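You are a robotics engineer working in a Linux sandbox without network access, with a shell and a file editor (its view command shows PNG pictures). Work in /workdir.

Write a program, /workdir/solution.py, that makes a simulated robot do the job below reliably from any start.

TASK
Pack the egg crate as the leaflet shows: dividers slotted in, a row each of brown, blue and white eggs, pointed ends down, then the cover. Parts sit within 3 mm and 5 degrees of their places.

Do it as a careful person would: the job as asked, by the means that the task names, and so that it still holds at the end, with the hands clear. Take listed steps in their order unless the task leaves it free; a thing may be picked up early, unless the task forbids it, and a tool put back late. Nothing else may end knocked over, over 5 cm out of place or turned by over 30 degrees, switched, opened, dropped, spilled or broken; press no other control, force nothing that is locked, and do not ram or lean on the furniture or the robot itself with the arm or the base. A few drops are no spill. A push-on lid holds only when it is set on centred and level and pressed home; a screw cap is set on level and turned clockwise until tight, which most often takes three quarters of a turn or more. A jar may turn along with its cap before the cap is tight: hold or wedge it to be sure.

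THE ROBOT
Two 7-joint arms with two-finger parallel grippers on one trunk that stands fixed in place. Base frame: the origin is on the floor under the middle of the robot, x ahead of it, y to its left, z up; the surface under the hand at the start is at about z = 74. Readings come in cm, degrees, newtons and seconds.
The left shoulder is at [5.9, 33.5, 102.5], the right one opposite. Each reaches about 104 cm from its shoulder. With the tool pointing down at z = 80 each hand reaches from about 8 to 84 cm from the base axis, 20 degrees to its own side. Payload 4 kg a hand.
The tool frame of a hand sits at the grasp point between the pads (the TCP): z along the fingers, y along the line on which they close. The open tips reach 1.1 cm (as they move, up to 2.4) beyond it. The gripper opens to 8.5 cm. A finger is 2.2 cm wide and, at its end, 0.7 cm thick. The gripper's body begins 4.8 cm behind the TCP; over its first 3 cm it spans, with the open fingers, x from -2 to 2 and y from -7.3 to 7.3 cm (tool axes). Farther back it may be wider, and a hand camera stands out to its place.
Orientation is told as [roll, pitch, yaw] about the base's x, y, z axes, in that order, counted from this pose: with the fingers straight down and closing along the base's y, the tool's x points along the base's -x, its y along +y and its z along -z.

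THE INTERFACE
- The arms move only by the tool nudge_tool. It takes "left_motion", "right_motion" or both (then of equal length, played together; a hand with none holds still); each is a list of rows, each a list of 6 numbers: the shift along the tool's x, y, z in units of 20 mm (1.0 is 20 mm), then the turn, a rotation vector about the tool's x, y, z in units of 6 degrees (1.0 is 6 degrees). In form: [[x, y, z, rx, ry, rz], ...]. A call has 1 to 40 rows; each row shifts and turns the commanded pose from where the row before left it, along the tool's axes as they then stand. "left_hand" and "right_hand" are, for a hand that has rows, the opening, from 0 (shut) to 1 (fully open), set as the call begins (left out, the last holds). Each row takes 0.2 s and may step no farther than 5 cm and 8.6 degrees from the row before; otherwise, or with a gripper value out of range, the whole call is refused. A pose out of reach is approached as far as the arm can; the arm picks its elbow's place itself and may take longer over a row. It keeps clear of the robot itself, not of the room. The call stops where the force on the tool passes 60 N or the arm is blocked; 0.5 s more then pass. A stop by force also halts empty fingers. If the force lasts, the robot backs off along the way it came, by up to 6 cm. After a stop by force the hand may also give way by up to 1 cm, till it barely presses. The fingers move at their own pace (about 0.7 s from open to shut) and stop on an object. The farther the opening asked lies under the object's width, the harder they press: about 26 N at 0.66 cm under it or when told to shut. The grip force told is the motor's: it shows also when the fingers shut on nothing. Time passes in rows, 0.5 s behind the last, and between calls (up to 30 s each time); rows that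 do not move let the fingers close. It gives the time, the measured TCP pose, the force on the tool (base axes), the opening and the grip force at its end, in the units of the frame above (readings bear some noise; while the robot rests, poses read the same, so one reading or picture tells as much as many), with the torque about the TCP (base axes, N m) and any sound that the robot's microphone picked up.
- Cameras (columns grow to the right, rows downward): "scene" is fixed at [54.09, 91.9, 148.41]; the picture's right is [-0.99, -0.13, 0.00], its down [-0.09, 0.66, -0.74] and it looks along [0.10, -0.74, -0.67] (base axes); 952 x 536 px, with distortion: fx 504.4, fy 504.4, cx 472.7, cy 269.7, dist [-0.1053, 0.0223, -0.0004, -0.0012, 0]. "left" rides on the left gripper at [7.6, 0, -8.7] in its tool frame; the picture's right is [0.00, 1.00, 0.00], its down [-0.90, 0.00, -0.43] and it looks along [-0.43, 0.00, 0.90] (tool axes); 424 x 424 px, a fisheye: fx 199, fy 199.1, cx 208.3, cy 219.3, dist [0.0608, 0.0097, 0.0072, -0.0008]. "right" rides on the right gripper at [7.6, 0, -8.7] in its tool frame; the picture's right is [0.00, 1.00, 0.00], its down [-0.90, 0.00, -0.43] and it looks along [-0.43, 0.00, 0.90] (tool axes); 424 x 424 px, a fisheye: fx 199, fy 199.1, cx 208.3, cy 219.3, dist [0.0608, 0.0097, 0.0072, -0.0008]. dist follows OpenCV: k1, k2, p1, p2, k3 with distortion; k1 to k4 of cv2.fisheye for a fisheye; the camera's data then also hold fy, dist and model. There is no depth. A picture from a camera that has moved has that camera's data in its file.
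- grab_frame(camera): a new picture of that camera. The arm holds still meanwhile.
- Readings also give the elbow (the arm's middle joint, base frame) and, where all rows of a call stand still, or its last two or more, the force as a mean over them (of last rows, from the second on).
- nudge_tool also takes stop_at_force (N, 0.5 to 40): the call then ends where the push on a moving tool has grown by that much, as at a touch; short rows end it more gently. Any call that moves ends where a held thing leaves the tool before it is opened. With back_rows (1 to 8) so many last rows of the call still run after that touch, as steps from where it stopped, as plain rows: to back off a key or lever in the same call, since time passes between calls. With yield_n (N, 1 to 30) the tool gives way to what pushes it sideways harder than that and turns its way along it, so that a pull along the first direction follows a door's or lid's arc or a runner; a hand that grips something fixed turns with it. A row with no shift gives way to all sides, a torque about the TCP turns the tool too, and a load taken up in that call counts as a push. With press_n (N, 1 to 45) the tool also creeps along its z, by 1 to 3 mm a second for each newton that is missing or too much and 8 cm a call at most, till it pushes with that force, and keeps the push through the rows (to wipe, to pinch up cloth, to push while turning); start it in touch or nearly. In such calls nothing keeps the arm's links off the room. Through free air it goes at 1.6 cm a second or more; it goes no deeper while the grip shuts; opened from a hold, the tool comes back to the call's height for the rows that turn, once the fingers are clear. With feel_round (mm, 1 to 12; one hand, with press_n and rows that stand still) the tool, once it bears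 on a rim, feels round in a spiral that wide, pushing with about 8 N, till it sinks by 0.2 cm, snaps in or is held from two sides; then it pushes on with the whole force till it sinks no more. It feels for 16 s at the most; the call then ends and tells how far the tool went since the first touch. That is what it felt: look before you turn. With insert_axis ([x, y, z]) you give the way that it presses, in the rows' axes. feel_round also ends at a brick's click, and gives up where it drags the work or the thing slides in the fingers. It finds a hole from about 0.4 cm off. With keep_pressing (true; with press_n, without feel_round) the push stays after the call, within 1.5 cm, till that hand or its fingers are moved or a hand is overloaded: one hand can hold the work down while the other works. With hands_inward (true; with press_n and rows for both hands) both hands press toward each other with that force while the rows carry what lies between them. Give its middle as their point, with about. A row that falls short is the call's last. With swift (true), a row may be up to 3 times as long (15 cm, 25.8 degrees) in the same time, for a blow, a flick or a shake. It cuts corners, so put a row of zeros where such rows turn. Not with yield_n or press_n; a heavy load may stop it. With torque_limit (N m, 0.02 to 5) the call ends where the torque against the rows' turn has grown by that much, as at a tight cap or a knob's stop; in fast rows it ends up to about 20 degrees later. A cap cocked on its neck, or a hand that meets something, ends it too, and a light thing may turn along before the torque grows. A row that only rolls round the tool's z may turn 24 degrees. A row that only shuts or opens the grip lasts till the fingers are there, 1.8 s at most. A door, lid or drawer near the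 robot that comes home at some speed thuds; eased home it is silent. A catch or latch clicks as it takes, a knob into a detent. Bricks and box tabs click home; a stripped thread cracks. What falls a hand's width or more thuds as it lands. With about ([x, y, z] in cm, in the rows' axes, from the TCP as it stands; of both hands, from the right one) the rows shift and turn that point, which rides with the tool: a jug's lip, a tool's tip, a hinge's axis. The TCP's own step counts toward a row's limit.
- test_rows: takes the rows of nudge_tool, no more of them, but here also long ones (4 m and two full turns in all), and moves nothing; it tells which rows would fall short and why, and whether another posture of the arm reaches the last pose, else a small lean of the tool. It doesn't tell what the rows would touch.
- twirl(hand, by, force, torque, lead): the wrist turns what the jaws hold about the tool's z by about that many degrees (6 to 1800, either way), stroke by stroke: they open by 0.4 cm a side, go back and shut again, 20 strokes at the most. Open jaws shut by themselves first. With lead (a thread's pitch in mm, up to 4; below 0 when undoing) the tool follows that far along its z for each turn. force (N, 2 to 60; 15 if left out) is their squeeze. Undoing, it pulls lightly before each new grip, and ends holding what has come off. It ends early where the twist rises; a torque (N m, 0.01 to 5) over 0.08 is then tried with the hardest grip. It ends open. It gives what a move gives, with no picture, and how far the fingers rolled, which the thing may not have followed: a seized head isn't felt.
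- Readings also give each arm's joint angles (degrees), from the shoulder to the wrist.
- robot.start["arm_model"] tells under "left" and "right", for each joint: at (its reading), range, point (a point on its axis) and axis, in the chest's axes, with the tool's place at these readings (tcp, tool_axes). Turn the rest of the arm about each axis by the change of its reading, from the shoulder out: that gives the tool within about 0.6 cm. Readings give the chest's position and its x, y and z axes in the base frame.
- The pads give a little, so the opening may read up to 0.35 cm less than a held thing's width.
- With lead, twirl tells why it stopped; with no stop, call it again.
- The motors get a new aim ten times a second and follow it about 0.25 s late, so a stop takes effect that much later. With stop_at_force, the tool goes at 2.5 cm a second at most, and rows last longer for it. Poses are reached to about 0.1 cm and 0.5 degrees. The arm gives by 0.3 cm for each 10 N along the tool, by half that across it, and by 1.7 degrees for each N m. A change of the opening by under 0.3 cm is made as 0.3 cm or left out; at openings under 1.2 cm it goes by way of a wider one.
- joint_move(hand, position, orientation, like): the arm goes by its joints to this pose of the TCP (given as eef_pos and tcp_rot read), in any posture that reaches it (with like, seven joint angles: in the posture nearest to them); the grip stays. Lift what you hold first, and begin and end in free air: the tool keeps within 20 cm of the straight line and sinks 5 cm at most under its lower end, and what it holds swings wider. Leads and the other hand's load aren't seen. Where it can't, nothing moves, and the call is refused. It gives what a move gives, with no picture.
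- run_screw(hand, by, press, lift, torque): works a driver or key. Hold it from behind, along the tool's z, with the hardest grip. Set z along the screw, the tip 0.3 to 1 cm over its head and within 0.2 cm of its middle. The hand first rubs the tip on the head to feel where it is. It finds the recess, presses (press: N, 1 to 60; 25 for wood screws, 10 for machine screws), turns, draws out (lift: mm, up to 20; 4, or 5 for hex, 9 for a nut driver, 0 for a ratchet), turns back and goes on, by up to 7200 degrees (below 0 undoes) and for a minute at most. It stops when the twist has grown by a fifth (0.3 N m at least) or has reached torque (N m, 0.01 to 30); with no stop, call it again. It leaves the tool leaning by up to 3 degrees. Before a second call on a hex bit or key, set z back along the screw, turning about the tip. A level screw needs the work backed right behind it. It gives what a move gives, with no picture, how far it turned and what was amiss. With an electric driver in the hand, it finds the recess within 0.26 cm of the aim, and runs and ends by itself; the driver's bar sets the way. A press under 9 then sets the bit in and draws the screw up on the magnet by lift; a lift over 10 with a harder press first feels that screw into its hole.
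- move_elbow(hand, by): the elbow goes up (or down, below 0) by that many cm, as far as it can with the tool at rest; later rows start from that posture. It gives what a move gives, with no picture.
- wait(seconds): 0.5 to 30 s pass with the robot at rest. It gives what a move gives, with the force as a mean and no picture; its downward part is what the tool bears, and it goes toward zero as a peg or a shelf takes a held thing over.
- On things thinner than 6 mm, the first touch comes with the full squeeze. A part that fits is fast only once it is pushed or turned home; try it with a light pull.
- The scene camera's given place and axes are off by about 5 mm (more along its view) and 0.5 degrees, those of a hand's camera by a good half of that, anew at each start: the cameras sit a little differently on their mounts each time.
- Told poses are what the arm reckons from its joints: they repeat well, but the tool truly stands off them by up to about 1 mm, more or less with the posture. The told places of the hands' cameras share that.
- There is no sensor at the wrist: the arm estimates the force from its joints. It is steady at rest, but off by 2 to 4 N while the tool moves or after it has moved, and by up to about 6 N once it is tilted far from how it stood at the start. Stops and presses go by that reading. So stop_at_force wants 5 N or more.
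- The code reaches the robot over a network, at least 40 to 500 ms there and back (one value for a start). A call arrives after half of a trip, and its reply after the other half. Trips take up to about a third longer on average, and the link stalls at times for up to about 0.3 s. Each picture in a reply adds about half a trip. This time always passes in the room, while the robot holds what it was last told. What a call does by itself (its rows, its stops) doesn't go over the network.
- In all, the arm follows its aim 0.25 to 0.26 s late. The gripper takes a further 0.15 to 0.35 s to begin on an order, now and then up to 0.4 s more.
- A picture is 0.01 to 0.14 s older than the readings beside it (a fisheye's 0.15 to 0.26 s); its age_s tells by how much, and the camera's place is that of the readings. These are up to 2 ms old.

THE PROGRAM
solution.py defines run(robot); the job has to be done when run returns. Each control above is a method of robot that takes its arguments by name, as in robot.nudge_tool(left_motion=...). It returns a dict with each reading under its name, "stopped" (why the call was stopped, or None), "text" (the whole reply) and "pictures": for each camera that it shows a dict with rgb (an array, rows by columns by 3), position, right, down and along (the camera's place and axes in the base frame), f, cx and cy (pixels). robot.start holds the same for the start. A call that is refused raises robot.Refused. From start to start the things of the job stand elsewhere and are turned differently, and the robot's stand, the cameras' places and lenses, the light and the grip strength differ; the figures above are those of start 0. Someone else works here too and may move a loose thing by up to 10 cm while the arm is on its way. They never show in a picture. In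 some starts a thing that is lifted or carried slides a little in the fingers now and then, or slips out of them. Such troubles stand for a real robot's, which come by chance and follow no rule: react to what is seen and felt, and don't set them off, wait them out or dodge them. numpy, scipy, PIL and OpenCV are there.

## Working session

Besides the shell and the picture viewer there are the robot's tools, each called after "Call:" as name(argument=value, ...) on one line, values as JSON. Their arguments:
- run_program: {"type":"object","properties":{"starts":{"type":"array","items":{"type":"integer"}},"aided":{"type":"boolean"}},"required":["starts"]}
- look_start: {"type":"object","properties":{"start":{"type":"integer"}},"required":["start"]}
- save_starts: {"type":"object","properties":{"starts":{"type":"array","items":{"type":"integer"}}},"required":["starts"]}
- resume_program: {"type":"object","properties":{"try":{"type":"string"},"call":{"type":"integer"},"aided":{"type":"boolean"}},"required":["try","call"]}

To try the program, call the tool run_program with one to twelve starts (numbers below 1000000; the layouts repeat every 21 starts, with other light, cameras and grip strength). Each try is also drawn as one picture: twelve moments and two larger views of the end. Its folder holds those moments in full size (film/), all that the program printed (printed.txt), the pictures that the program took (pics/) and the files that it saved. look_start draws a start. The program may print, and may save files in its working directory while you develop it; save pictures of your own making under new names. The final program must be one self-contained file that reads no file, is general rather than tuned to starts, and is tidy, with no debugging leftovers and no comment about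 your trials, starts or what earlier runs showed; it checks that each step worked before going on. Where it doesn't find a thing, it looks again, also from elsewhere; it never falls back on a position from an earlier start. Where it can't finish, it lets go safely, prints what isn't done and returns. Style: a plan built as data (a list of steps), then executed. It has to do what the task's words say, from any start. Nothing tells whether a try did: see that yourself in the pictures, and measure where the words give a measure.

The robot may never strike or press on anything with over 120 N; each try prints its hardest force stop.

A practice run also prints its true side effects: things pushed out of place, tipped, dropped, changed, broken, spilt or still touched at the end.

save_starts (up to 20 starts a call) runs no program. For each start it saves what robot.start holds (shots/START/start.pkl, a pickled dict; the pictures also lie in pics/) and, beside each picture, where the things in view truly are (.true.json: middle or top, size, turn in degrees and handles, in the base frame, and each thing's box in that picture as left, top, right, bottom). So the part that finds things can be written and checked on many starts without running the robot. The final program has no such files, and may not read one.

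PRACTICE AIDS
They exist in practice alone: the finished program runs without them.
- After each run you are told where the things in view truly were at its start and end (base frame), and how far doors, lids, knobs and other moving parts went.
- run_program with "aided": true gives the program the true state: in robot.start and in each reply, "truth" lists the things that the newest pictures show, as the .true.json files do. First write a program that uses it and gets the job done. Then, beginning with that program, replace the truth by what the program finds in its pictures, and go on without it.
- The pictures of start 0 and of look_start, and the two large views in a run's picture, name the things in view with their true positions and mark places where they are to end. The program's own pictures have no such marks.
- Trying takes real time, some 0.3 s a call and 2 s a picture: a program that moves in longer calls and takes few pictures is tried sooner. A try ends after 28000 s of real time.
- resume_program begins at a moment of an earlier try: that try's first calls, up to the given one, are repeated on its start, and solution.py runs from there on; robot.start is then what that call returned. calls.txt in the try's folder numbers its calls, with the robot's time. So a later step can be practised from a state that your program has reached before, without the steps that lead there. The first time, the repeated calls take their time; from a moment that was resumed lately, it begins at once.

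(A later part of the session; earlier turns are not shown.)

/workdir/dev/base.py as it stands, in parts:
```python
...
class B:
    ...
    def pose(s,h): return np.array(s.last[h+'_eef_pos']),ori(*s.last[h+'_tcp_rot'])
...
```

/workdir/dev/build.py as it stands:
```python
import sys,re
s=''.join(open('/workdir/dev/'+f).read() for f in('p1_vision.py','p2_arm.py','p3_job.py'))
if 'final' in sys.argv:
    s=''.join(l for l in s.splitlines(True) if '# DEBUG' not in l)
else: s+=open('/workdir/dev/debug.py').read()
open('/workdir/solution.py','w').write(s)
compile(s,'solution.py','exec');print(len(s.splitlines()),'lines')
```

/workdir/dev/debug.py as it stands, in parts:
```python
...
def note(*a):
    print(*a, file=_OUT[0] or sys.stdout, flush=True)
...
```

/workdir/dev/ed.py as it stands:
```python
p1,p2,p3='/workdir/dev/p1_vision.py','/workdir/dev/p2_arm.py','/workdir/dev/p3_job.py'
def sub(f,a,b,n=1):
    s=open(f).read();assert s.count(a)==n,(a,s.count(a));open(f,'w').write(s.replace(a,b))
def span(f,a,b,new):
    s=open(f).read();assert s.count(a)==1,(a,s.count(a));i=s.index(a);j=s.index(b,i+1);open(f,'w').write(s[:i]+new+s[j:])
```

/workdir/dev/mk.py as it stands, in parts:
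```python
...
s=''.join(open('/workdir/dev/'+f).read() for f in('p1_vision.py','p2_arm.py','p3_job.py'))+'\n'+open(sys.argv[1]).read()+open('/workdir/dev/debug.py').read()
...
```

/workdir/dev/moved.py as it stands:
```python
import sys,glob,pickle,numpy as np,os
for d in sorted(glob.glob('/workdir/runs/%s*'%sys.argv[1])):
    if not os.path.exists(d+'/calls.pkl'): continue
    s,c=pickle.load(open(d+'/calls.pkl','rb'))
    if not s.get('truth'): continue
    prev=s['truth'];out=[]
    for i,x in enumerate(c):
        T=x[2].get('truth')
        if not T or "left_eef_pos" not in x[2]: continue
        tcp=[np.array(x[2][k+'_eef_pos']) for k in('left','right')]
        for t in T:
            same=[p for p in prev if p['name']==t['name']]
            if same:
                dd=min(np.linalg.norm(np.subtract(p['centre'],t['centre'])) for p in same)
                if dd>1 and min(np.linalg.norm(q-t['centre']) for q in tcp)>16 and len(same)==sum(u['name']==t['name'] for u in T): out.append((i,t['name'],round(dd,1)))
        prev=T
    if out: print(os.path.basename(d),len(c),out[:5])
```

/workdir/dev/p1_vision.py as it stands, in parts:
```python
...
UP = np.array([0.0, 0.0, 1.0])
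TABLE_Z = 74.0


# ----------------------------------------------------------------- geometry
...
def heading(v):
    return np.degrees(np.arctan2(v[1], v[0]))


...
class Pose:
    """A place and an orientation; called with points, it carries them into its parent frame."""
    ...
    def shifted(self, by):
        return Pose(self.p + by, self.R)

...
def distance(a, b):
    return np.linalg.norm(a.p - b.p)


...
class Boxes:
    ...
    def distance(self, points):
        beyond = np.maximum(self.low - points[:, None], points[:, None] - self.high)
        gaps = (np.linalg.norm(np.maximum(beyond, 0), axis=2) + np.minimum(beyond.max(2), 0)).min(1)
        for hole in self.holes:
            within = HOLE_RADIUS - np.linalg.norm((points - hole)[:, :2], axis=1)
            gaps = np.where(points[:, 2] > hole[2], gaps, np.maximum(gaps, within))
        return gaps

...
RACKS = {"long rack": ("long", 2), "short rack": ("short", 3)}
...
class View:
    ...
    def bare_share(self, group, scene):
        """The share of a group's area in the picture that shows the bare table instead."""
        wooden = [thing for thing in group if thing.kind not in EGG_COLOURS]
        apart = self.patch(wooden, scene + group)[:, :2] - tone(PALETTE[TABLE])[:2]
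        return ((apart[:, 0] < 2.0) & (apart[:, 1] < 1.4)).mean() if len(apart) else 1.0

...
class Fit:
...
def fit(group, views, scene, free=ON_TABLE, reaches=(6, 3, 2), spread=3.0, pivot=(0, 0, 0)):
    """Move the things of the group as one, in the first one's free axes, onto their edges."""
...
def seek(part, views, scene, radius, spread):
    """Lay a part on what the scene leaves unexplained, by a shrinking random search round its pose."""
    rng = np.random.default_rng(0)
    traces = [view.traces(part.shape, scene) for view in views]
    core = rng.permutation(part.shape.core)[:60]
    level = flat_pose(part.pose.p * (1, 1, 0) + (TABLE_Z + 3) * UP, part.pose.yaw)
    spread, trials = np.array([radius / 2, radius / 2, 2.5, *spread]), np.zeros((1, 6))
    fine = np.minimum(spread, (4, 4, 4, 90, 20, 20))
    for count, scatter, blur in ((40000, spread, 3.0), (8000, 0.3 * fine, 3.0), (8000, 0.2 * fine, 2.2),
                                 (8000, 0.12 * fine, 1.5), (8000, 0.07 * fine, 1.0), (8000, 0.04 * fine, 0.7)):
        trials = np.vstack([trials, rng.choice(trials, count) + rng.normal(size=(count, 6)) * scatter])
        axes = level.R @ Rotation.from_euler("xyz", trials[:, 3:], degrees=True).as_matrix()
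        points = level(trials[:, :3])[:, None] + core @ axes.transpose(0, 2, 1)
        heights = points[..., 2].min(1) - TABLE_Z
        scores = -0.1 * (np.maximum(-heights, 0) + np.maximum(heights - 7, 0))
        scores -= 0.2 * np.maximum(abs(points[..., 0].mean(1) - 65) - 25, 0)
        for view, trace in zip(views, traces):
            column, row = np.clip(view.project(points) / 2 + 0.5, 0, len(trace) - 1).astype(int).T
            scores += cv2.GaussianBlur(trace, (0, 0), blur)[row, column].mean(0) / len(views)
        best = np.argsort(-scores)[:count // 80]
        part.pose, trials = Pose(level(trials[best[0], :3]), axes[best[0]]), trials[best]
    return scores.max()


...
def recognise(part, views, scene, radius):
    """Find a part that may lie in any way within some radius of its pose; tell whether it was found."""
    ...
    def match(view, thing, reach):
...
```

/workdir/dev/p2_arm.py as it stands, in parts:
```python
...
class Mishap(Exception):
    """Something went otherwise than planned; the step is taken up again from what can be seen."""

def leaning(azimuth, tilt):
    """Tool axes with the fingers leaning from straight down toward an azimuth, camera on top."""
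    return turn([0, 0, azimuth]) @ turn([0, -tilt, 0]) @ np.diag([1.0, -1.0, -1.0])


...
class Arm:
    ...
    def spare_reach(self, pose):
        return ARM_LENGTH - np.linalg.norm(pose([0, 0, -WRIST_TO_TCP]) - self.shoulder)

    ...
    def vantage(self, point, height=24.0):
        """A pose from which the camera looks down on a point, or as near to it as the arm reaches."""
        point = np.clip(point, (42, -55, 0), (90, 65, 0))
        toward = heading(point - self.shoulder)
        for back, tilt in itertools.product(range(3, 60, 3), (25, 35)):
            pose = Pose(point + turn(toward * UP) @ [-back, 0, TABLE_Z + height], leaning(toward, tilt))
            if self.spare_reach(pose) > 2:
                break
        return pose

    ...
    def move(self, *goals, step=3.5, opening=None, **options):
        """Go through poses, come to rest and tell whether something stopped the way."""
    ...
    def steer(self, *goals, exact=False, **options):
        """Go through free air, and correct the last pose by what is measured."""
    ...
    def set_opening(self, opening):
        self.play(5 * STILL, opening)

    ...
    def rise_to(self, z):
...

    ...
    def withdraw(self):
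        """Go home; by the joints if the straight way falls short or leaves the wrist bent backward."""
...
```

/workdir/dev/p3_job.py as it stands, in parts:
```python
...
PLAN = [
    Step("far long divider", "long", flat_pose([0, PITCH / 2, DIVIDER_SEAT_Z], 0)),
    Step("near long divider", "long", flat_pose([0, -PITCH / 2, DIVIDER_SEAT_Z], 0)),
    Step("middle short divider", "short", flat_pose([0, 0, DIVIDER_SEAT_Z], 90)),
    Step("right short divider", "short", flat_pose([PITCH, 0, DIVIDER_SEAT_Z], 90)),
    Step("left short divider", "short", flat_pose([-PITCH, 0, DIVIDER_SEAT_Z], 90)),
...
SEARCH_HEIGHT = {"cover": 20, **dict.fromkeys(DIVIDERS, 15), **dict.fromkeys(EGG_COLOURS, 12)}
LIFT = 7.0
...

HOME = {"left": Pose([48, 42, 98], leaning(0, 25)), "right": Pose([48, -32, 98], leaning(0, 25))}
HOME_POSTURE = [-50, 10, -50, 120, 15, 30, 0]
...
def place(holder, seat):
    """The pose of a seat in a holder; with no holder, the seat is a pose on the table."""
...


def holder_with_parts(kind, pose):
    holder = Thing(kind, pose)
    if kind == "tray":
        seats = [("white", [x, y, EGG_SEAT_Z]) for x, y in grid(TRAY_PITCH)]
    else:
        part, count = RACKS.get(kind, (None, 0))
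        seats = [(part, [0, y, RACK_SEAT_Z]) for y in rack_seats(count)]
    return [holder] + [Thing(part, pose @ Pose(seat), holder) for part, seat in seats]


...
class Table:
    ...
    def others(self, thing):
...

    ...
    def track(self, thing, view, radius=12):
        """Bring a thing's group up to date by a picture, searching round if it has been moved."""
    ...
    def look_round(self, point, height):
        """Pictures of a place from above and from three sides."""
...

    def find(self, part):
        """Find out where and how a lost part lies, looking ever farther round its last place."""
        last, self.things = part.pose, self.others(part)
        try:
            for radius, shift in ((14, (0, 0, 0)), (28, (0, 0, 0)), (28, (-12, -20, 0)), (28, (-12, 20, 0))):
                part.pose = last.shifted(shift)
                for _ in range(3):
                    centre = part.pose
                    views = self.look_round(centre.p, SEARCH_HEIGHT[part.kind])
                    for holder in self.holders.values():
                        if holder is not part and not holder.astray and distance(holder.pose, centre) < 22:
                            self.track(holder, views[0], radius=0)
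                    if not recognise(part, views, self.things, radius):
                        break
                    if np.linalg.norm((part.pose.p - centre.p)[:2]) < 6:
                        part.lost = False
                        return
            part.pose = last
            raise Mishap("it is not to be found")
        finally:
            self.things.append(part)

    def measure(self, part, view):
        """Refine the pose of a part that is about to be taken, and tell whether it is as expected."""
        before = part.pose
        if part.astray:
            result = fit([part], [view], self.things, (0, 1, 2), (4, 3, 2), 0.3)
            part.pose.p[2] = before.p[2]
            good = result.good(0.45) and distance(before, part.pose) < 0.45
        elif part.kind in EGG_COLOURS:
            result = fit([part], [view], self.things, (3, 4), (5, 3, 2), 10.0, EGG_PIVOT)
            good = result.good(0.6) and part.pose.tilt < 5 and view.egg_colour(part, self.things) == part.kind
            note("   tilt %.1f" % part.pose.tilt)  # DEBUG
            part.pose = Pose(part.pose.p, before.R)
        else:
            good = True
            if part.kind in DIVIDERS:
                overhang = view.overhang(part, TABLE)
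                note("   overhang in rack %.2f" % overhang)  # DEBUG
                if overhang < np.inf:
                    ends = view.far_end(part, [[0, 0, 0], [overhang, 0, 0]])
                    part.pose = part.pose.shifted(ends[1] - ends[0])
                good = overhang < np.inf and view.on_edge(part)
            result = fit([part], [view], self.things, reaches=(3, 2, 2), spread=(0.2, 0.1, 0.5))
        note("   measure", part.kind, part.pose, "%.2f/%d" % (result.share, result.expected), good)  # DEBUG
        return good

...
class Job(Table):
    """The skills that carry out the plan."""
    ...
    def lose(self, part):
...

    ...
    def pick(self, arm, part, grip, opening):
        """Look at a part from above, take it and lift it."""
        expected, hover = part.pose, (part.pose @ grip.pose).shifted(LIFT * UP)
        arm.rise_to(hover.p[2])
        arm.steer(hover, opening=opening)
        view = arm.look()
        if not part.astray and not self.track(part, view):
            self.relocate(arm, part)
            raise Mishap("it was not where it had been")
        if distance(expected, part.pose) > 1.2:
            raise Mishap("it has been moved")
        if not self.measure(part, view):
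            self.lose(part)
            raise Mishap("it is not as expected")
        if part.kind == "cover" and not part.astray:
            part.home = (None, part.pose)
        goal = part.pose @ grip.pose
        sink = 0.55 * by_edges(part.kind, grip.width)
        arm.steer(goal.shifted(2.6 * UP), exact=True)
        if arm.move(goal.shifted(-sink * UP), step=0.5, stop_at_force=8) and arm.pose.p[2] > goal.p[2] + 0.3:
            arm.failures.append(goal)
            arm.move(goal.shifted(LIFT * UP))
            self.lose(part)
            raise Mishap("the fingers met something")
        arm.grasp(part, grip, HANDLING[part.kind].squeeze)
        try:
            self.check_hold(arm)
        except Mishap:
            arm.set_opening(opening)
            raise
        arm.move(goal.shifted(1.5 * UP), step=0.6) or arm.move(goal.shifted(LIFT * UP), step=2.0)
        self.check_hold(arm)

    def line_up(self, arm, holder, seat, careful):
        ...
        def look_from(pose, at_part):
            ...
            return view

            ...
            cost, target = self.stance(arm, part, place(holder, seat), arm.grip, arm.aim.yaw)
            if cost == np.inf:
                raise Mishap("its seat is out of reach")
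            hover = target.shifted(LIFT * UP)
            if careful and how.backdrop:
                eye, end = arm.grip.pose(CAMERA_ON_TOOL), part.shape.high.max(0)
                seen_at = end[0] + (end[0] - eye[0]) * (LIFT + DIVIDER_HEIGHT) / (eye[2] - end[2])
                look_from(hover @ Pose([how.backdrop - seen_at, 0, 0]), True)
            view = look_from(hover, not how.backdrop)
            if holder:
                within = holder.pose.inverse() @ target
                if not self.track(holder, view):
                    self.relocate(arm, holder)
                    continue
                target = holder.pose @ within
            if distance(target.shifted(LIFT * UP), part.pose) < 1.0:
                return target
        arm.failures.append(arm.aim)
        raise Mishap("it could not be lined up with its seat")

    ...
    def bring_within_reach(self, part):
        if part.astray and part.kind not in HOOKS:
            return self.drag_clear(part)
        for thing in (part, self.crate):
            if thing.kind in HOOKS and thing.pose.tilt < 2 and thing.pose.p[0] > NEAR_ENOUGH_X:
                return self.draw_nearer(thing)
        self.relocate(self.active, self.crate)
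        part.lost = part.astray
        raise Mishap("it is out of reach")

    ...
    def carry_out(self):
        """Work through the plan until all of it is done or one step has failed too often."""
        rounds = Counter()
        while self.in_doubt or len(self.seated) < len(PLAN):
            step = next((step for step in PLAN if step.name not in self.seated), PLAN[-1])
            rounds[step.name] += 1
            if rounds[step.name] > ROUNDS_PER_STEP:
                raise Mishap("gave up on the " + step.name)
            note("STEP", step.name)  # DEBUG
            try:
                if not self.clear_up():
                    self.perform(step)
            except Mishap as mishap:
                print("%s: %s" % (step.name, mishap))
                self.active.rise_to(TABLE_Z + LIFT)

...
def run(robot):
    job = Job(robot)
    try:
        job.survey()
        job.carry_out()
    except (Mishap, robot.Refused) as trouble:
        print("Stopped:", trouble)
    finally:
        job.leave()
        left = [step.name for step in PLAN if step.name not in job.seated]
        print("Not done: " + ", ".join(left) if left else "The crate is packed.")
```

View /workdir/runs/024_start7/film.png

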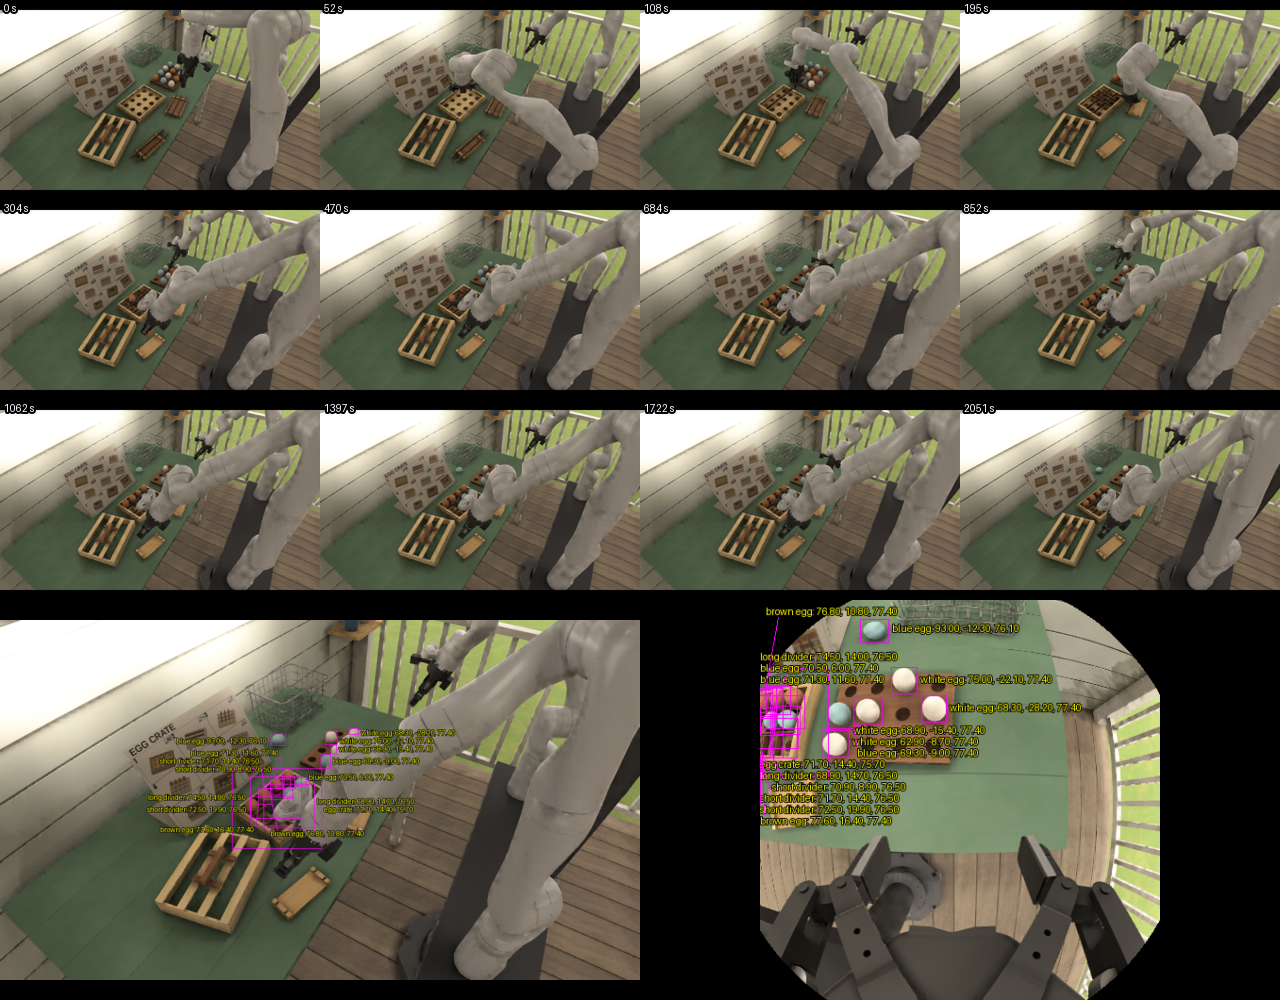

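```bash
cd /workdir; python3 dev/moved.py 0 | cut -c1-220; python3 - <<'EOF'
import glob,re,numpy as np
for f in sorted(glob.glob('/workdir/runs/0*/notes.txt')):
    last={};out=[]
    for l in open(f):
        m=re.match(r'\s+agree ([a-z ]+) <(\S+) (\S+) \S+ y(\S+) \S+> ([\d.]+)/(\d+) bare ([\d.]+)',l)
        if m and float(m[5])-2*float(m[7])>0.7:
            p=np.array([float(m[2]),float(m[3])]);k=m[1]
            if k in last and np.linalg.norm(p-last[k][0])>2.0: out.append((k,np.round(p-last[k][0],1).tolist(),round(float(m[4])-last[k][1])))
            last[k]=(p,float(m[4]))
    if out: print(f.split('/')[-2],out[:4])
EOF
```

```text
014_start0 195 [(149, 'brown egg', np.float64(9.6)), (150, 'brown egg', np.float64(4.5)), (174, 'blue egg', np.float64(4.3))]
014_start5 229 [(187, 'brown egg', np.float64(2.2))]
011_start11 [('crate', [-2.8, -1.2], 2)]
014_start0 [('crate', [0.8, -7.5], -4)]
018_start15 [('crate', [-2.0, -0.4], -2)]
019_start108 [('crate', [-6.6, 1.4], 0)]
020_start0 [('crate', [5.4, -0.9], 0), ('cover', [7.5, -0.5], 0), ('crate', [-2.2, 0.3], -1), ('crate', [-2.2, 0.4], -1)]
020_start17 [('crate', [3.0, -0.0], 0), ('crate', [-2.3, -0.2], -1), ('cover', [7.4, 0.9], 0), ('crate', [-2.4, -0.1], -1)]
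020_start3 [('crate', [5.3, 0.7], 0), ('cover', [9.9, 1.6], -7)]
020_start9 [('crate', [8.9, 0.6], 0), ('crate', [-2.2, -0.1], -1), ('crate', [-2.4, -0.1], -1), ('crate', [-2.3, -0.0], -1)]
023_start7 [('crate', [0.4, -5.1], 0)]
```

```bash
cd /workdir; python3 - <<'EOF'
import sys;sys.path.insert(0,'dev')
from ed import *
sub(p1,'''TABLE_Z = 74.0
''','''TABLE_Z = 74.0
FRONT_X, BACK_X = 42.0, 88.0  # The free part of the table; the leaflet stands behind it.
''')
sub(p1,'''        scores -= 0.2 * np.maximum(abs(points[..., 0].mean(1) - 65) - 25, 0)
''','''        x = points[..., 0].mean(1)
        scores -= 0.2 * abs(x - np.clip(x, FRONT_X - 2, max(BACK_X + 2, level.p[0] + 12)))
''')
sub(p2,'point = np.clip(point, (42, -55, 0), (90, 65, 0))','point = np.clip(point, (FRONT_X, -55, 0), (BACK_X + 2, 65, 0))')
sub(p2,'''def leaning(azimuth, tilt):''','''class Impasse(Exception):
    """The job cannot be finished."""


def leaning(azimuth, tilt):''')
sub(p3,'HOME = {"left": Pose([48, 42, 98], leaning(0, 25)), "right": Pose([48, -32, 98], leaning(0, 25))}',
       'HOME = {"left": Pose([48, 50, 98], leaning(0, 25)), "right": Pose([48, -46, 98], leaning(0, 25))}')
span(p3,'''    def find(self, part):''','''    def measure(self, part, view):''','''    def find_near(self, part, radius):
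        """Look for a part round its pose, and once more from right above it if it lies off the middle."""
        scene = self.others(part)
        for _ in range(3):
            centre = part.pose
            views = self.look_round(centre.p, SEARCH_HEIGHT[part.kind])
            for holder in self.holders.values():
                if holder is not part and not holder.astray and distance(holder.pose, centre) < 22:
                    self.track(holder, views[0], radius=0)
            if not recognise(part, views, scene, radius):
                break
            if np.linalg.norm((part.pose.p - centre.p)[:2]) < 6:
                return True
        return False

    def find(self, part):
        """Find out where and how a lost part lies, looking ever farther round its last place."""
        last = part.pose
        areas = [(14, 0, 0), (28, 0, 0), (28, -12, -20), (28, -12, 20), (24, BACK_X - last.p[0], 0)]
        for radius, x, y in 2 * areas:
            part.pose = last.shifted([x, y, 0])
            if self.find_near(part, radius):
                part.lost = False
                return
        raise Impasse("a part (%s) is not to be found" % part.kind)

''')
EOF
grep -n "self.things" dev/p3_job.py
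```

```text
145:        self.things = []
153:        return [t for t in self.things if t is not thing]
158:        return [base] + [t for t in self.things if t.on is base]
172:        result = fit(group, [view], self.things)
173:        bare = view.bare_share(group, self.things)
229:                self.things += group
311:            result = fit([part], [view], self.things, (0, 1, 2), (4, 3, 2), 0.3)
315:            result = fit([part], [view], self.things, (3, 4), (5, 3, 2), 10.0, EGG_PIVOT)
316:            good = result.good(0.6) and part.pose.tilt < 5 and view.egg_colour(part, self.things) == part.kind
328:            result = fit([part], [view], self.things, reaches=(3, 2, 2), spread=(0.2, 0.1, 0.5))
344:            result = fit([part], [view], self.things, free, (5, 3, 2, 2), spread)
359:            result = fit([part], views, self.things, (3, 4), (5, 3, 2), 10.0, EGG_PIVOT)
362:                             and views[0].egg_colour(part, self.things) == part.kind)
366:            result = fit([part], views, self.things, range(6), (6, 4, 3, 2), 1.0)
413:        parts = [t for t in self.things if t.kind == step.kind and t not in self.seated.values()]
720:        fit([self.crate] if covered else self.group(self.crate), views, self.things, reaches=(3, 2))
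734:        lost = [thing for thing in self.things if thing.lost]
739:        elif self.in_doubt and not any(thing.astray for thing in self.things):
```

```bash
cd /workdir; python3 - <<'EOF'
import sys;sys.path.insert(0,'dev')
from ed import *
sub(p3,'''        result = fit(group, [view], self.things)
        bare = view.bare_share(group, self.things)
''','''        scene = [thing for thing in self.things if not thing.lost]
        result, bare = fit(group, [view], scene), view.bare_share(group, scene)
''')
sub(p3,'raise Mishap("gave up on the " + step.name)','raise Impasse("gave up on the " + step.name)')
sub(p3,'except (Mishap, robot.Refused) as trouble:','except (Mishap, Impasse, robot.Refused) as trouble:')
sub(p3,'''        part.lost = part.astray
        raise Mishap("it is out of reach")''','''        self.lose(part)
        raise Mishap("it is out of reach")''')
sub(p3,'''        arm.rise_to(hover.p[2])
        arm.steer(hover, opening=opening)
''','''        porch = [hover.shifted([BACK_X - 5 - hover.p[0], 0, 0])] if hover.p[0] > BACK_X - 5 else []
        arm.rise_to(hover.p[2])
        arm.steer(*porch, hover, opening=opening)
''')
sub(p3,'''        arm.move(goal.shifted(1.5 * UP), step=0.6) or arm.move(goal.shifted(LIFT * UP), step=2.0)
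''','''        if not arm.move(goal.shifted(1.5 * UP), step=0.6):
            arm.move(goal.shifted(LIFT * UP), *porch, step=2.0)
''')
sub(p3,'''        """Look at a part from above, take it and lift it."""''','''        """Look at a part from above, take it and lift it; at the table's back, by way of its front."""''')
sub(p3,'''            view = look_from(hover, not how.backdrop)
''','''            view = look_from(hover, not how.backdrop)
            if distance(hover, part.pose) > 4:
                arm.withdraw()
                continue
''')
sub(p3,'part, count = RACKS.get(kind, (None, 0))','part, count = RACKS.get(kind, ("", 0))')
EOF
grep -n "porch" dev/p3_job.py; sed -i 's/\bporch\b/way_round/g' dev/p3_job.py; python3 dev/build.py; cat dev/mock.py | head -80
```

```text
495:        porch = [hover.shifted([BACK_X - 5 - hover.p[0], 0, 0])] if hover.p[0] > BACK_X - 5 else []
497:        arm.steer(*porch, hover, opening=opening)
524:            arm.move(goal.shifted(LIFT * UP), *porch, step=2.0)
1868 lines
"""kinematic mock robot for smoke tests: mock.py START [event python]"""
import sys,pickle,copy;sys.path.insert(0,'/workdir');sys.path.insert(0,'/workdir/dev')
import numpy as np,cv2
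import solution as S
from solution import Pose,Thing,turn,UP,flat_pose
from scipy.spatial.transform import Rotation as Ro
class Mock:
    is_replay=True
    class Refused(Exception): pass
    def __init__(s,n,hook=None):
        s.start=st=pickle.load(open('/workdir/shots/%d/start.pkl'%n,'rb'));s.hook=hook;s.rng=np.random.default_rng(n)
        s.pose={h:Pose(st[h+'_eef_pos'],Ro.from_euler('xyz',st[h+'_tcp_rot'],degrees=True).as_matrix()@np.diag([-1.,1,-1])) for h in('left','right')}
        s.cam={h:s.pose[h].R.T@np.array([st['pictures'][h][k] for k in('right','down','along')]).T for h in s.pose}
        s.open={'left':8.5,'right':8.5};s.held={'left':None,'right':None};s.n=0;s.pics=[];s.lifts=0
        r=s.rng;u=r.uniform
        s.things=[Thing('crate',flat_pose([u(68,73),u(12,17),74],u(-100,-80))),Thing('cover',flat_pose([u(68,72),u(46,50),74],u(-100,-80)))]
        s.things+=S.holder_with_parts('long rack',flat_pose([u(48,52),u(30,40),74],u(-105,-70)))+S.holder_with_parts('short rack',flat_pose([u(48,52),u(-10,4),74],u(-105,-80)))
        tray=S.holder_with_parts('tray',flat_pose([u(68,72),u(-20,-16),74],u(-100,-85)))
        for e,c in zip(tray[1:],r.permutation(['brown','blue','white']*4)): e.kind=str(c);e.shape=S.SHAPES[c]
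        s.things+=tray;s.rays={}
    def reply(s,stopped=None):
        d={'stopped':stopped,'text':'','t':s.n}
        for h,p in s.pose.items():
            d[h+'_eef_pos']=p.p.tolist();d[h+'_tcp_rot']=Ro.from_matrix(p.R@np.diag([-1.,1,-1])).as_euler('xyz',degrees=True).tolist()
            d[h+'_opening']=s.open[h];d[h+'_gripper_force']=20 if s.held[h] or s.open[h]<.05 else 0;d[h+'_ft_force']=[0,0,0];d[h+'_joint angles']=[0]*7;d[h+'_elbow']=[20,30,135]
        return d
    def jaws(s,h,o):
        if s.held[h]:
            if o>s.open[h]+.1:
                t=s.held[h][0];s.held[h]=None;s.open[h]=o
                if s.hook: s.hook(s,'release',h,t)
            return
        g=np.stack(np.meshgrid(np.linspace(-1,1,9),np.arange(-s.open[h]/2,s.open[h]/2,.02),np.linspace(-1.2,S.tip_reach(o)-.05,12)),-1).reshape(-1,3)
        for t in s.things if o<s.open[h] and len(g) else []:
            if t.kind in S.HANDLING and np.linalg.norm(t.pose.p-s.pose[h].p)<t.shape.bound+3:
                ins=t.shape.distance(t.pose.inverse()(s.pose[h](g)))<0
                if ins.any() and np.ptp(g[ins,1])>o-.05:
                    mid=(g[ins,1].max()+g[ins,1].min())/2;t.pose=t.pose.shifted(-mid*s.pose[h].R[:,1])
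                    s.held[h]=[t,s.pose[h].inverse()@t.pose];s.open[h]=np.ptp(g[ins,1])-.02;s.lifts+=1;return
        s.open[h]=o
    def nudge_tool(s,**k):
        s.n+=1
        for h in s.pose:
            rows=k.get(h+'_motion')
            if rows is None: continue
            assert 1<=len(rows)<=40
            if h+'_hand' in k: assert 0<=k[h+'_hand']<=1;s.jaws(h,k[h+'_hand']*8.5)
            for r in rows:
                r=np.array(r);assert np.linalg.norm(r[:3])*2<=5 and np.linalg.norm(r[3:])*6<=8.6,r
                s.pose[h]=s.pose[h].stepped(r*[2,2,2,6,6,6])
                if s.held[h]: s.held[h][0].pose=s.pose[h]@s.held[h][1]
                if s.hook: s.hook(s,'row',h,s.held[h] and s.held[h][0])
        return s.reply()
    def grab_frame(s,camera):
        h=camera
        if h=='scene': return {'pictures':{}}
        p=dict(s.start['pictures'][h]);R=s.pose[h].R@s.cam[h]
        p.update(right=R[:,0],down=R[:,1],along=R[:,2]);v=S.View(p,S.Camera(),s.pose[h],s.open[h])
        if h not in s.rays: s.rays[h]=v.rays(np.stack(np.meshgrid(np.arange(424.),np.arange(424.)),-1).reshape(-1,2))@v.eye.R
        rays=s.rays[h]@v.eye.R.T;o='right' if h=='left' else 'left'
        d,su=S.cast(s.things+[v.hand,Thing('hand',s.pose[o],shape=S.hand_shape(s.open[o]))],v.eye.p,rays)
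        pads=S.cast([v.pads],v.eye.p,rays)[0]<d+.3;X=v.eye.p+rays*np.minimum(d,1e3)[:,None]
        for t in s.things:
            if t.kind=='crate':
                i=np.flatnonzero(su==S.PALE);q=t.pose.inverse()(X[i]);su[i[np.linalg.norm(q[:,None]-t.shape.holes,axis=2).min(1)<S.HOLE_RADIUS]]=S.HOLE
        im=S.PALETTE[su];im[pads]=(70,72,75)
        im=cv2.GaussianBlur(im.reshape(424,424,3),(0,0),.9)+s.rng.normal(0,2,(424,424,3))
        p['rgb']=np.clip(im,0,255).astype(np.uint8);s.pics.append(p['rgb']);return {'pictures':{h:p},'text':''}
    def report(s):
        c=s.things[0].pose
        for st in S.PLAN:
            t=min((t for t in s.things if t.kind==st.kind),key=lambda t:S.distance(t.pose,c@st.seat));d=S.distance(t.pose,c@st.seat)
            if d>.3 or t.pose.tilt>5: print('MOCK off:',st.name,'%.2f %.1f'%(d,t.pose.tilt))
        print('MOCK done',s.n,'calls',len(s.pics),'pictures')
if __name__=='__main__':
    g={'S':S,'np':np,'Pose':Pose,'turn':turn,'UP':UP,'flat_pose':flat_pose}
    if len(sys.argv)>2: exec(open(sys.argv[2]).read(),g)
    m=Mock(int(sys.argv[1]),g.get('hook'))
    if 'setup' in g: g['setup'](m)
    S._OUT[0]=open('/tmp/mock%s.txt'%sys.argv[1],'w');S.run(m);m.report();pickle.dump(m.pics,open('/tmp/mockpics.pkl','wb'))
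```

```bash
cd /workdir; timeout 500 python3 dev/mock.py 3; grep -c . /tmp/mock3.txt; grep "PRINT\|Trace" /tmp/mock3.txt; cat dev/x_drag.py | head -40; cat dev/mk.py
```

```text
white egg 2: it does not sit well
white egg 2: it does not sit well
The crate is packed.
MOCK off: white egg 2 0.30 3.7
MOCK done 295 calls 98 pictures
504
# practice only: knock the first eggs over in their cells, and allow no odd grips for them
_put = Job.put
_n = Counter()
def put(s, arm, seat):
    part = arm.held
    _put(s, arm, seat)
    if part.kind in EGG_COLOURS and not _n[id(part)]:
        _n[id(part)] += 1
        rng = np.random.default_rng(int(abs(part.pose.p.sum()) * 1000))
        way = turn(rng.uniform(0, 360) * UP) @ [1, 0, 0]
        axes = leaning(arm.aim.yaw, 25)
        p = Pose(part.pose.p + 2.2 * UP - 2.9 * way - tip_reach(0) * axes[:, 2], axes)
        arm.move(p.shifted(6 * UP), opening=0); arm.move(p, step=0.6, stop_at_force=8)
        arm.move(p.shifted(way * rng.uniform(1.8, 3.0)), step=0.3, stop_at_force=8); arm.move(arm.aim.shifted(6 * UP))
        note("KNOCKED")
Job.put = put
_odd = odd_grips
def odd_grips(kind): return [] if kind in EGG_COLOURS else _odd(kind)
_cg = Job.choose_grip
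def choose_grip(s, part, target):
    if part.astray and part.kind in EGG_COLOURS and part.pose.tilt > 12 and _n[id(part), 1] < 3:
        _n[id(part), 1] += 1; return ()
    g = globals(); g["odd_grips"] = _odd
    return _cg(s, part, target)
Job.choose_grip = choose_grip
del PLAN[11:]
"""build a test program: mk.py file (file defines run)"""
import sys
s=''.join(open('/workdir/dev/'+f).read() for f in('p1_vision.py','p2_arm.py','p3_job.py'))+'\n'+open(sys.argv[1]).read()+open('/workdir/dev/debug.py').read()
open('/workdir/solution.py','w').write(s);compile(s,'solution.py','exec')
```

```bash
cd /workdir; awk '/STEP white egg 2/{f=1} f' /tmp/mock3.txt | grep -v "hold\|agree" | cut -c1-170 | head -50
```

```text
STEP white egg 2
   option 4.69 left turn 60 grip 1.4 <-0.31 0.00 1.54 y0.0 t152.0> (5.5, True) <75.79 -14.18 79.42 y-29.0 t152.0>
  [picture 57 left call 243]
   tilt 0.1
   measure white <76.06 -14.34 77.88 y-29.0 t0.0> 1.00/64 True
  [picture 58 left call 250]
   in hand [ 0.06 -0.03  0.17] [-0. -0.  0.] [0.74 0.73 0.63]
   entry [ 0.  0. -0.] [ 0.  0. -0.]
   down [-0.   0.  -0.1] [0 0 0]
  [picture 59 left call 256]
   sits white t3.2 0.80/64 0.56
STEP white egg 1
   option 2.85 left turn 60 grip 0.0 <-0.50 0.00 1.49 y0.0 t145.0> (5.5, True) <62.71 -7.93 79.37 y-29.0 t145.0>
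  [picture 60 left call 258]
   tilt 0.6
   measure white <63.14 -8.17 77.88 y-28.9 t0.0> 1.00/64 True
  [picture 61 left call 265]
   in hand [ 0.01 -0.    0.04] [-0. -0.  0.] [0.91 0.84 0.83]
   entry [ 0.  0. -0.] [ 0.  0. -0.]
   down [-0.   0.  -0.1] [0 0 0]
  [picture 62 left call 271]
   sits white t0.4 0.55/64 0.41
STEP white egg 3
INSPECT
  [picture 63 left call 273]
  [picture 64 left call 275]
  [picture 65 left call 277]
  [picture 66 left call 279]
   sits brown t1.2 0.80/235 0.53
   sits brown t1.9 0.84/225 0.53
   sits brown t2.1 0.81/233 0.50
   sits brown t2.0 0.83/223 0.54
   sits blue t2.2 0.82/237 0.51
   sits blue t2.1 0.87/240 0.54
   sits blue t2.0 0.80/224 0.53
   sits blue t3.0 0.85/192 0.59
   sits white t3.7 0.89/192 0.55
   sits white t2.3 0.90/145 0.60
STEP white egg 2
   option 15.60 left turn 45 grip 10.5 <0.45 0.00 1.81 y0.0 t180.0> (5.5, True) <62.84 15.30 79.71 y-38.9 t176.3>
  [picture 67 left call 282]
   measure white <62.49 15.47 77.88 y-38.9 t3.7> 0.95/64 True
  [picture 68 left call 289]
   in hand [ 0.01 -0.   -0.17] [ 0. -0.  0.] [0.93 0.91 0.12]
   entry [ 0.  0. -0.] [ 0.  0. -0.]
   down [-0.  -0.  -0.1] [0 0 0]
  [picture 69 left call 295]
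   sits white t7.8 0.91/64 0.58
STEP white egg 3
INSPECT
```

```bash
cd /workdir; cat > dev/x_back.py <<'EOF'
# practice only: carry the first eggs to odd places, drop them from low down, and forget where
_SPOTS = [(93, -15), (85, 8), (92, -30), (50, -38)]
_put = Job.put
_n = Counter()
def put(s, arm, seat):
    part = arm.held
    if _n[id(part)]: return _put(s, arm, seat)
    _n[id(part)] += 1
    x, y = _SPOTS[len(_n) - 1]; before = part.pose
    axes = leaning(heading(np.array([x, y, 0]) - arm.shoulder), 45)
    for _ in range(30):
        goal = Pose([x, y, 79.0], axes)
        if arm.spare_reach(goal.shifted(9 * UP)) > 0.5: break
        x -= 1
    way = Pose([min(x, 82), y, 88], axes)
    arm.move(way, goal.shifted(9 * UP), step=3); arm.move(goal, step=0.6, stop_at_force=6); arm.set_opening(6)
    arm.move(goal.shifted(9 * UP), way, step=2); note("LEFT AT", goal, arm.side)
    arm.held = None; s.lose(part); part.pose = before; s.in_doubt = True
    raise Mishap("practice")
Job.put = put
_cg = Job.choose_grip
def choose_grip(s, part, target):
    if _n.get(id(part)): return _cg(s, part, target)
    arms = s.arms; s.arms = {"right": arms["right"]}
    try: return _cg(s, part, s.holders["tray"].pose @ Pose([0, 0, 12]))
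    finally: s.arms = arms
Job.choose_grip = choose_grip
PLAN[:] = PLAN[5:9]
EOF
python3 dev/mk.py dev/x_back.py
```

```text
(no output)
```

Call:
run_program(starts=[7,12,15])

```text
start 7: the program ran to its end; ended at 646 s after 371 calls; force stops 0; side effects: crate brown egg on the floor; picture: runs/025_start7/film.png
truly, at the start (base frame, cm): egg crate middle [71.7, 14.3, 75.7], turned -98.0 degrees; long divider middle [48.6, 38.2, 75.7], turned -104.0 degrees; long divider middle [51.9, 37.4, 75.7], turned -104.0 degrees; short divider middle [47.9, 5.2, 75.7], turned -82.0 degrees; short divider middle [51.3, 5.6, 75.7], turned -82.0 degrees; short divider middle [54.7, 6.1, 75.7], turned -82.0 degrees; white egg middle [68.3, -28.2, 77.4], turned -93.0 degrees; white egg middle [62.9, -8.7, 77.4], turned -93.0 degrees; white egg middle [75.0, -22.1, 77.4], turned -93.0 degrees; white egg middle [69.0, -15.4, 77.4], turned -93.0 degrees; blue egg middle [62.2, -21.5, 77.4], turned -93.0 degrees; blue egg middle [74.7, -28.5, 77.4], turned -93.0 degrees; blue egg middle [69.3, -9.0, 77.4], turned -93.0 degrees; blue egg middle [75.3, -15.7, 77.4], turned -93.0 degrees; brown egg middle [68.6, -21.8, 77.4], turned -93.0 degrees; brown egg middle [62.6, -15.1, 77.4], turned -93.0 degrees
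truly, at the end (base frame, cm): egg crate middle [71.7, 14.3, 75.7], turned -98.0 degrees; long divider middle [48.6, 38.2, 75.7], turned -104.0 degrees; long divider middle [51.9, 37.4, 75.7], turned -104.0 degrees; short divider middle [47.9, 5.2, 75.7], turned -82.0 degrees; short divider middle [51.3, 5.6, 75.7], turned -82.0 degrees; short divider middle [54.7, 6.1, 75.7], turned -82.0 degrees; white egg middle [68.3, -28.2, 77.4], turned -93.0 degrees; white egg middle [62.9, -8.7, 77.4], turned -93.0 degrees; white egg middle [75.1, -22.2, 77.4], turned -93.0 degrees; white egg middle [69.0, -15.4, 77.4], turned -93.0 degrees; blue egg middle [62.3, -21.5, 77.4], turned -93.0 degrees; blue egg middle [74.7, -28.5, 77.4], turned -93.0 degrees; blue egg middle [69.3, -9.0, 77.4], turned -93.0 degrees; blue egg middle [75.4, -15.8, 77.4], turned -93.0 degrees; brown egg middle [76.9, 10.8, 77.4], turned 48.0 degrees; brown egg middle [77.7, 16.3, 77.4], turned -132.0 degrees
Not done: brown egg 4

start 12: the program ran to its end; ended at 726 s after 364 calls; force stops 0; side effects: none; picture: runs/025_start12/film.png
truly, at the start (base frame, cm): egg crate middle [69.7, 14.6, 75.7], turned -86.0 degrees; long divider middle [47.7, 29.7, 75.7], turned -92.0 degrees; long divider middle [51.1, 29.5, 75.7], turned -92.0 degrees; short divider middle [47.2, -10.4, 75.7], turned -95.0 degrees; short divider middle [50.6, -10.7, 75.7], turned -95.0 degrees; short divider middle [54.0, -11.0, 75.7], turned -95.0 degrees; white egg middle [68.9, -28.8, 77.4], turned -91.0 degrees; white egg middle [62.9, -9.4, 77.4], turned -91.0 degrees; white egg middle [75.4, -22.5, 77.4], turned -91.0 degrees; white egg middle [69.2, -16.0, 77.4], turned -91.0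 degrees; blue egg middle [62.6, -22.2, 77.4], turned -91.0 degrees; blue egg middle [75.3, -28.9, 77.4], turned -91.0 degrees; blue egg middle [69.3, -9.6, 77.4], turned -91.0 degrees; blue egg middle [75.6, -16.1, 77.4], turned -91.0 degrees; brown egg middle [69.0, -22.4, 77.4], turned -91.0 degrees; brown egg middle [62.8, -15.8, 77.4], turned -91.0 degrees
truly, at the end (base frame, cm): egg crate middle [69.7, 14.6, 75.7], turned -86.0 degrees; long divider middle [47.7, 29.7, 75.7], turned -92.0 degrees; long divider middle [51.1, 29.5, 75.7], turned -92.0 degrees; short divider middle [47.2, -10.4, 75.7], turned -95.0 degrees; short divider middle [50.6, -10.7, 75.7], turned -95.0 degrees; short divider middle [54.0, -11.0, 75.7], turned -95.0 degrees; white egg middle [68.9, -28.8, 77.4], turned -91.0 degrees; white egg middle [62.9, -9.5, 77.4], turned -91.0 degrees; white egg middle [75.5, -22.5, 77.4], turned -91.0 degrees; white egg middle [69.2, -16.0, 77.4], turned -91.0 degrees; blue egg middle [62.7, -22.3, 77.4], turned -91.0 degrees; blue egg middle [75.3, -28.9, 77.4], turned -91.0 degrees; blue egg middle [69.3, -9.6, 77.4], turned -91.0 degrees; blue egg middle [75.6, -16.1, 77.4], turned -91.0 degrees; brown egg middle [75.5, 12.3, 77.4], turned 61.0 degrees; brown egg middle [75.1, 17.8, 77.4], turned -74.0 degrees

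start 15: the program ran to its end; ended at 776 s after 365 calls; force stops 0; side effects: crate brown egg on the floor; picture: runs/025_start15/film.png
truly, at the start (base frame, cm): egg crate middle [71.8, 10.8, 75.7], turned -86.0 degrees; long divider middle [49.9, 29.0, 75.7], turned -64.0 degrees; long divider middle [53.0, 30.5, 75.7], turned -64.0 degrees; short divider middle [46.3, -5.4, 75.7], turned -87.0 degrees; short divider middle [49.6, -5.3, 75.7], turned -87.0 degrees; short divider middle [53.0, -5.1, 75.7], turned -87.0 degrees; white egg middle [68.5, -28.4, 77.4], turned -92.0 degrees; white egg middle [62.6, -9.1, 77.4], turned -92.0 degrees; white egg middle [75.1, -22.2, 77.4], turned -92.0 degrees; white egg middle [68.9, -15.7, 77.4], turned -92.0 degrees; blue egg middle [62.3, -21.9, 77.4], turned -92.0 degrees; blue egg middle [74.9, -28.6, 77.4], turned -92.0 degrees; blue egg middle [69.0, -9.3, 77.4], turned -92.0 degrees; blue egg middle [75.3, -15.8, 77.4], turned -92.0 degrees; brown egg middle [68.7, -22.0, 77.4], turned -92.0 degrees; brown egg middle [62.5, -15.5, 77.4], turned -92.0 degrees
truly, at the end (base frame, cm): egg crate middle [71.8, 10.9, 75.7], turned -86.0 degrees; long divider middle [49.9, 29.0, 75.7], turned -64.0 degrees; long divider middle [53.0, 30.5, 75.7], turned -64.0 degrees; short divider middle [46.3, -5.4, 75.7], turned -87.0 degrees; short divider middle [49.6, -5.3, 75.7], turned -87.0 degrees; short divider middle [53.0, -5.1, 75.7], turned -87.0 degrees; white egg middle [68.5, -28.4, 77.4], turned -92.0 degrees; white egg middle [62.7, -9.1, 77.4], turned -92.0 degrees; white egg middle [75.1, -22.2, 77.4], turned -92.0 degrees; white egg middle [68.9, -15.7, 77.4], turned -92.0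 degrees; blue egg middle [62.3, -21.9, 77.4], turned -92.0 degrees; blue egg middle [74.9, -28.6, 77.4], turned -92.0 degrees; blue egg middle [69.1, -9.3, 77.4], turned -92.0 degrees; blue egg middle [75.3, -15.8, 77.4], turned -92.0 degrees; brown egg middle [77.5, 8.5, 77.4], turned 73.0 degrees; brown egg middle [77.1, 14.1, 77.4], turned -120.0 degrees
Not done: brown egg 4
```

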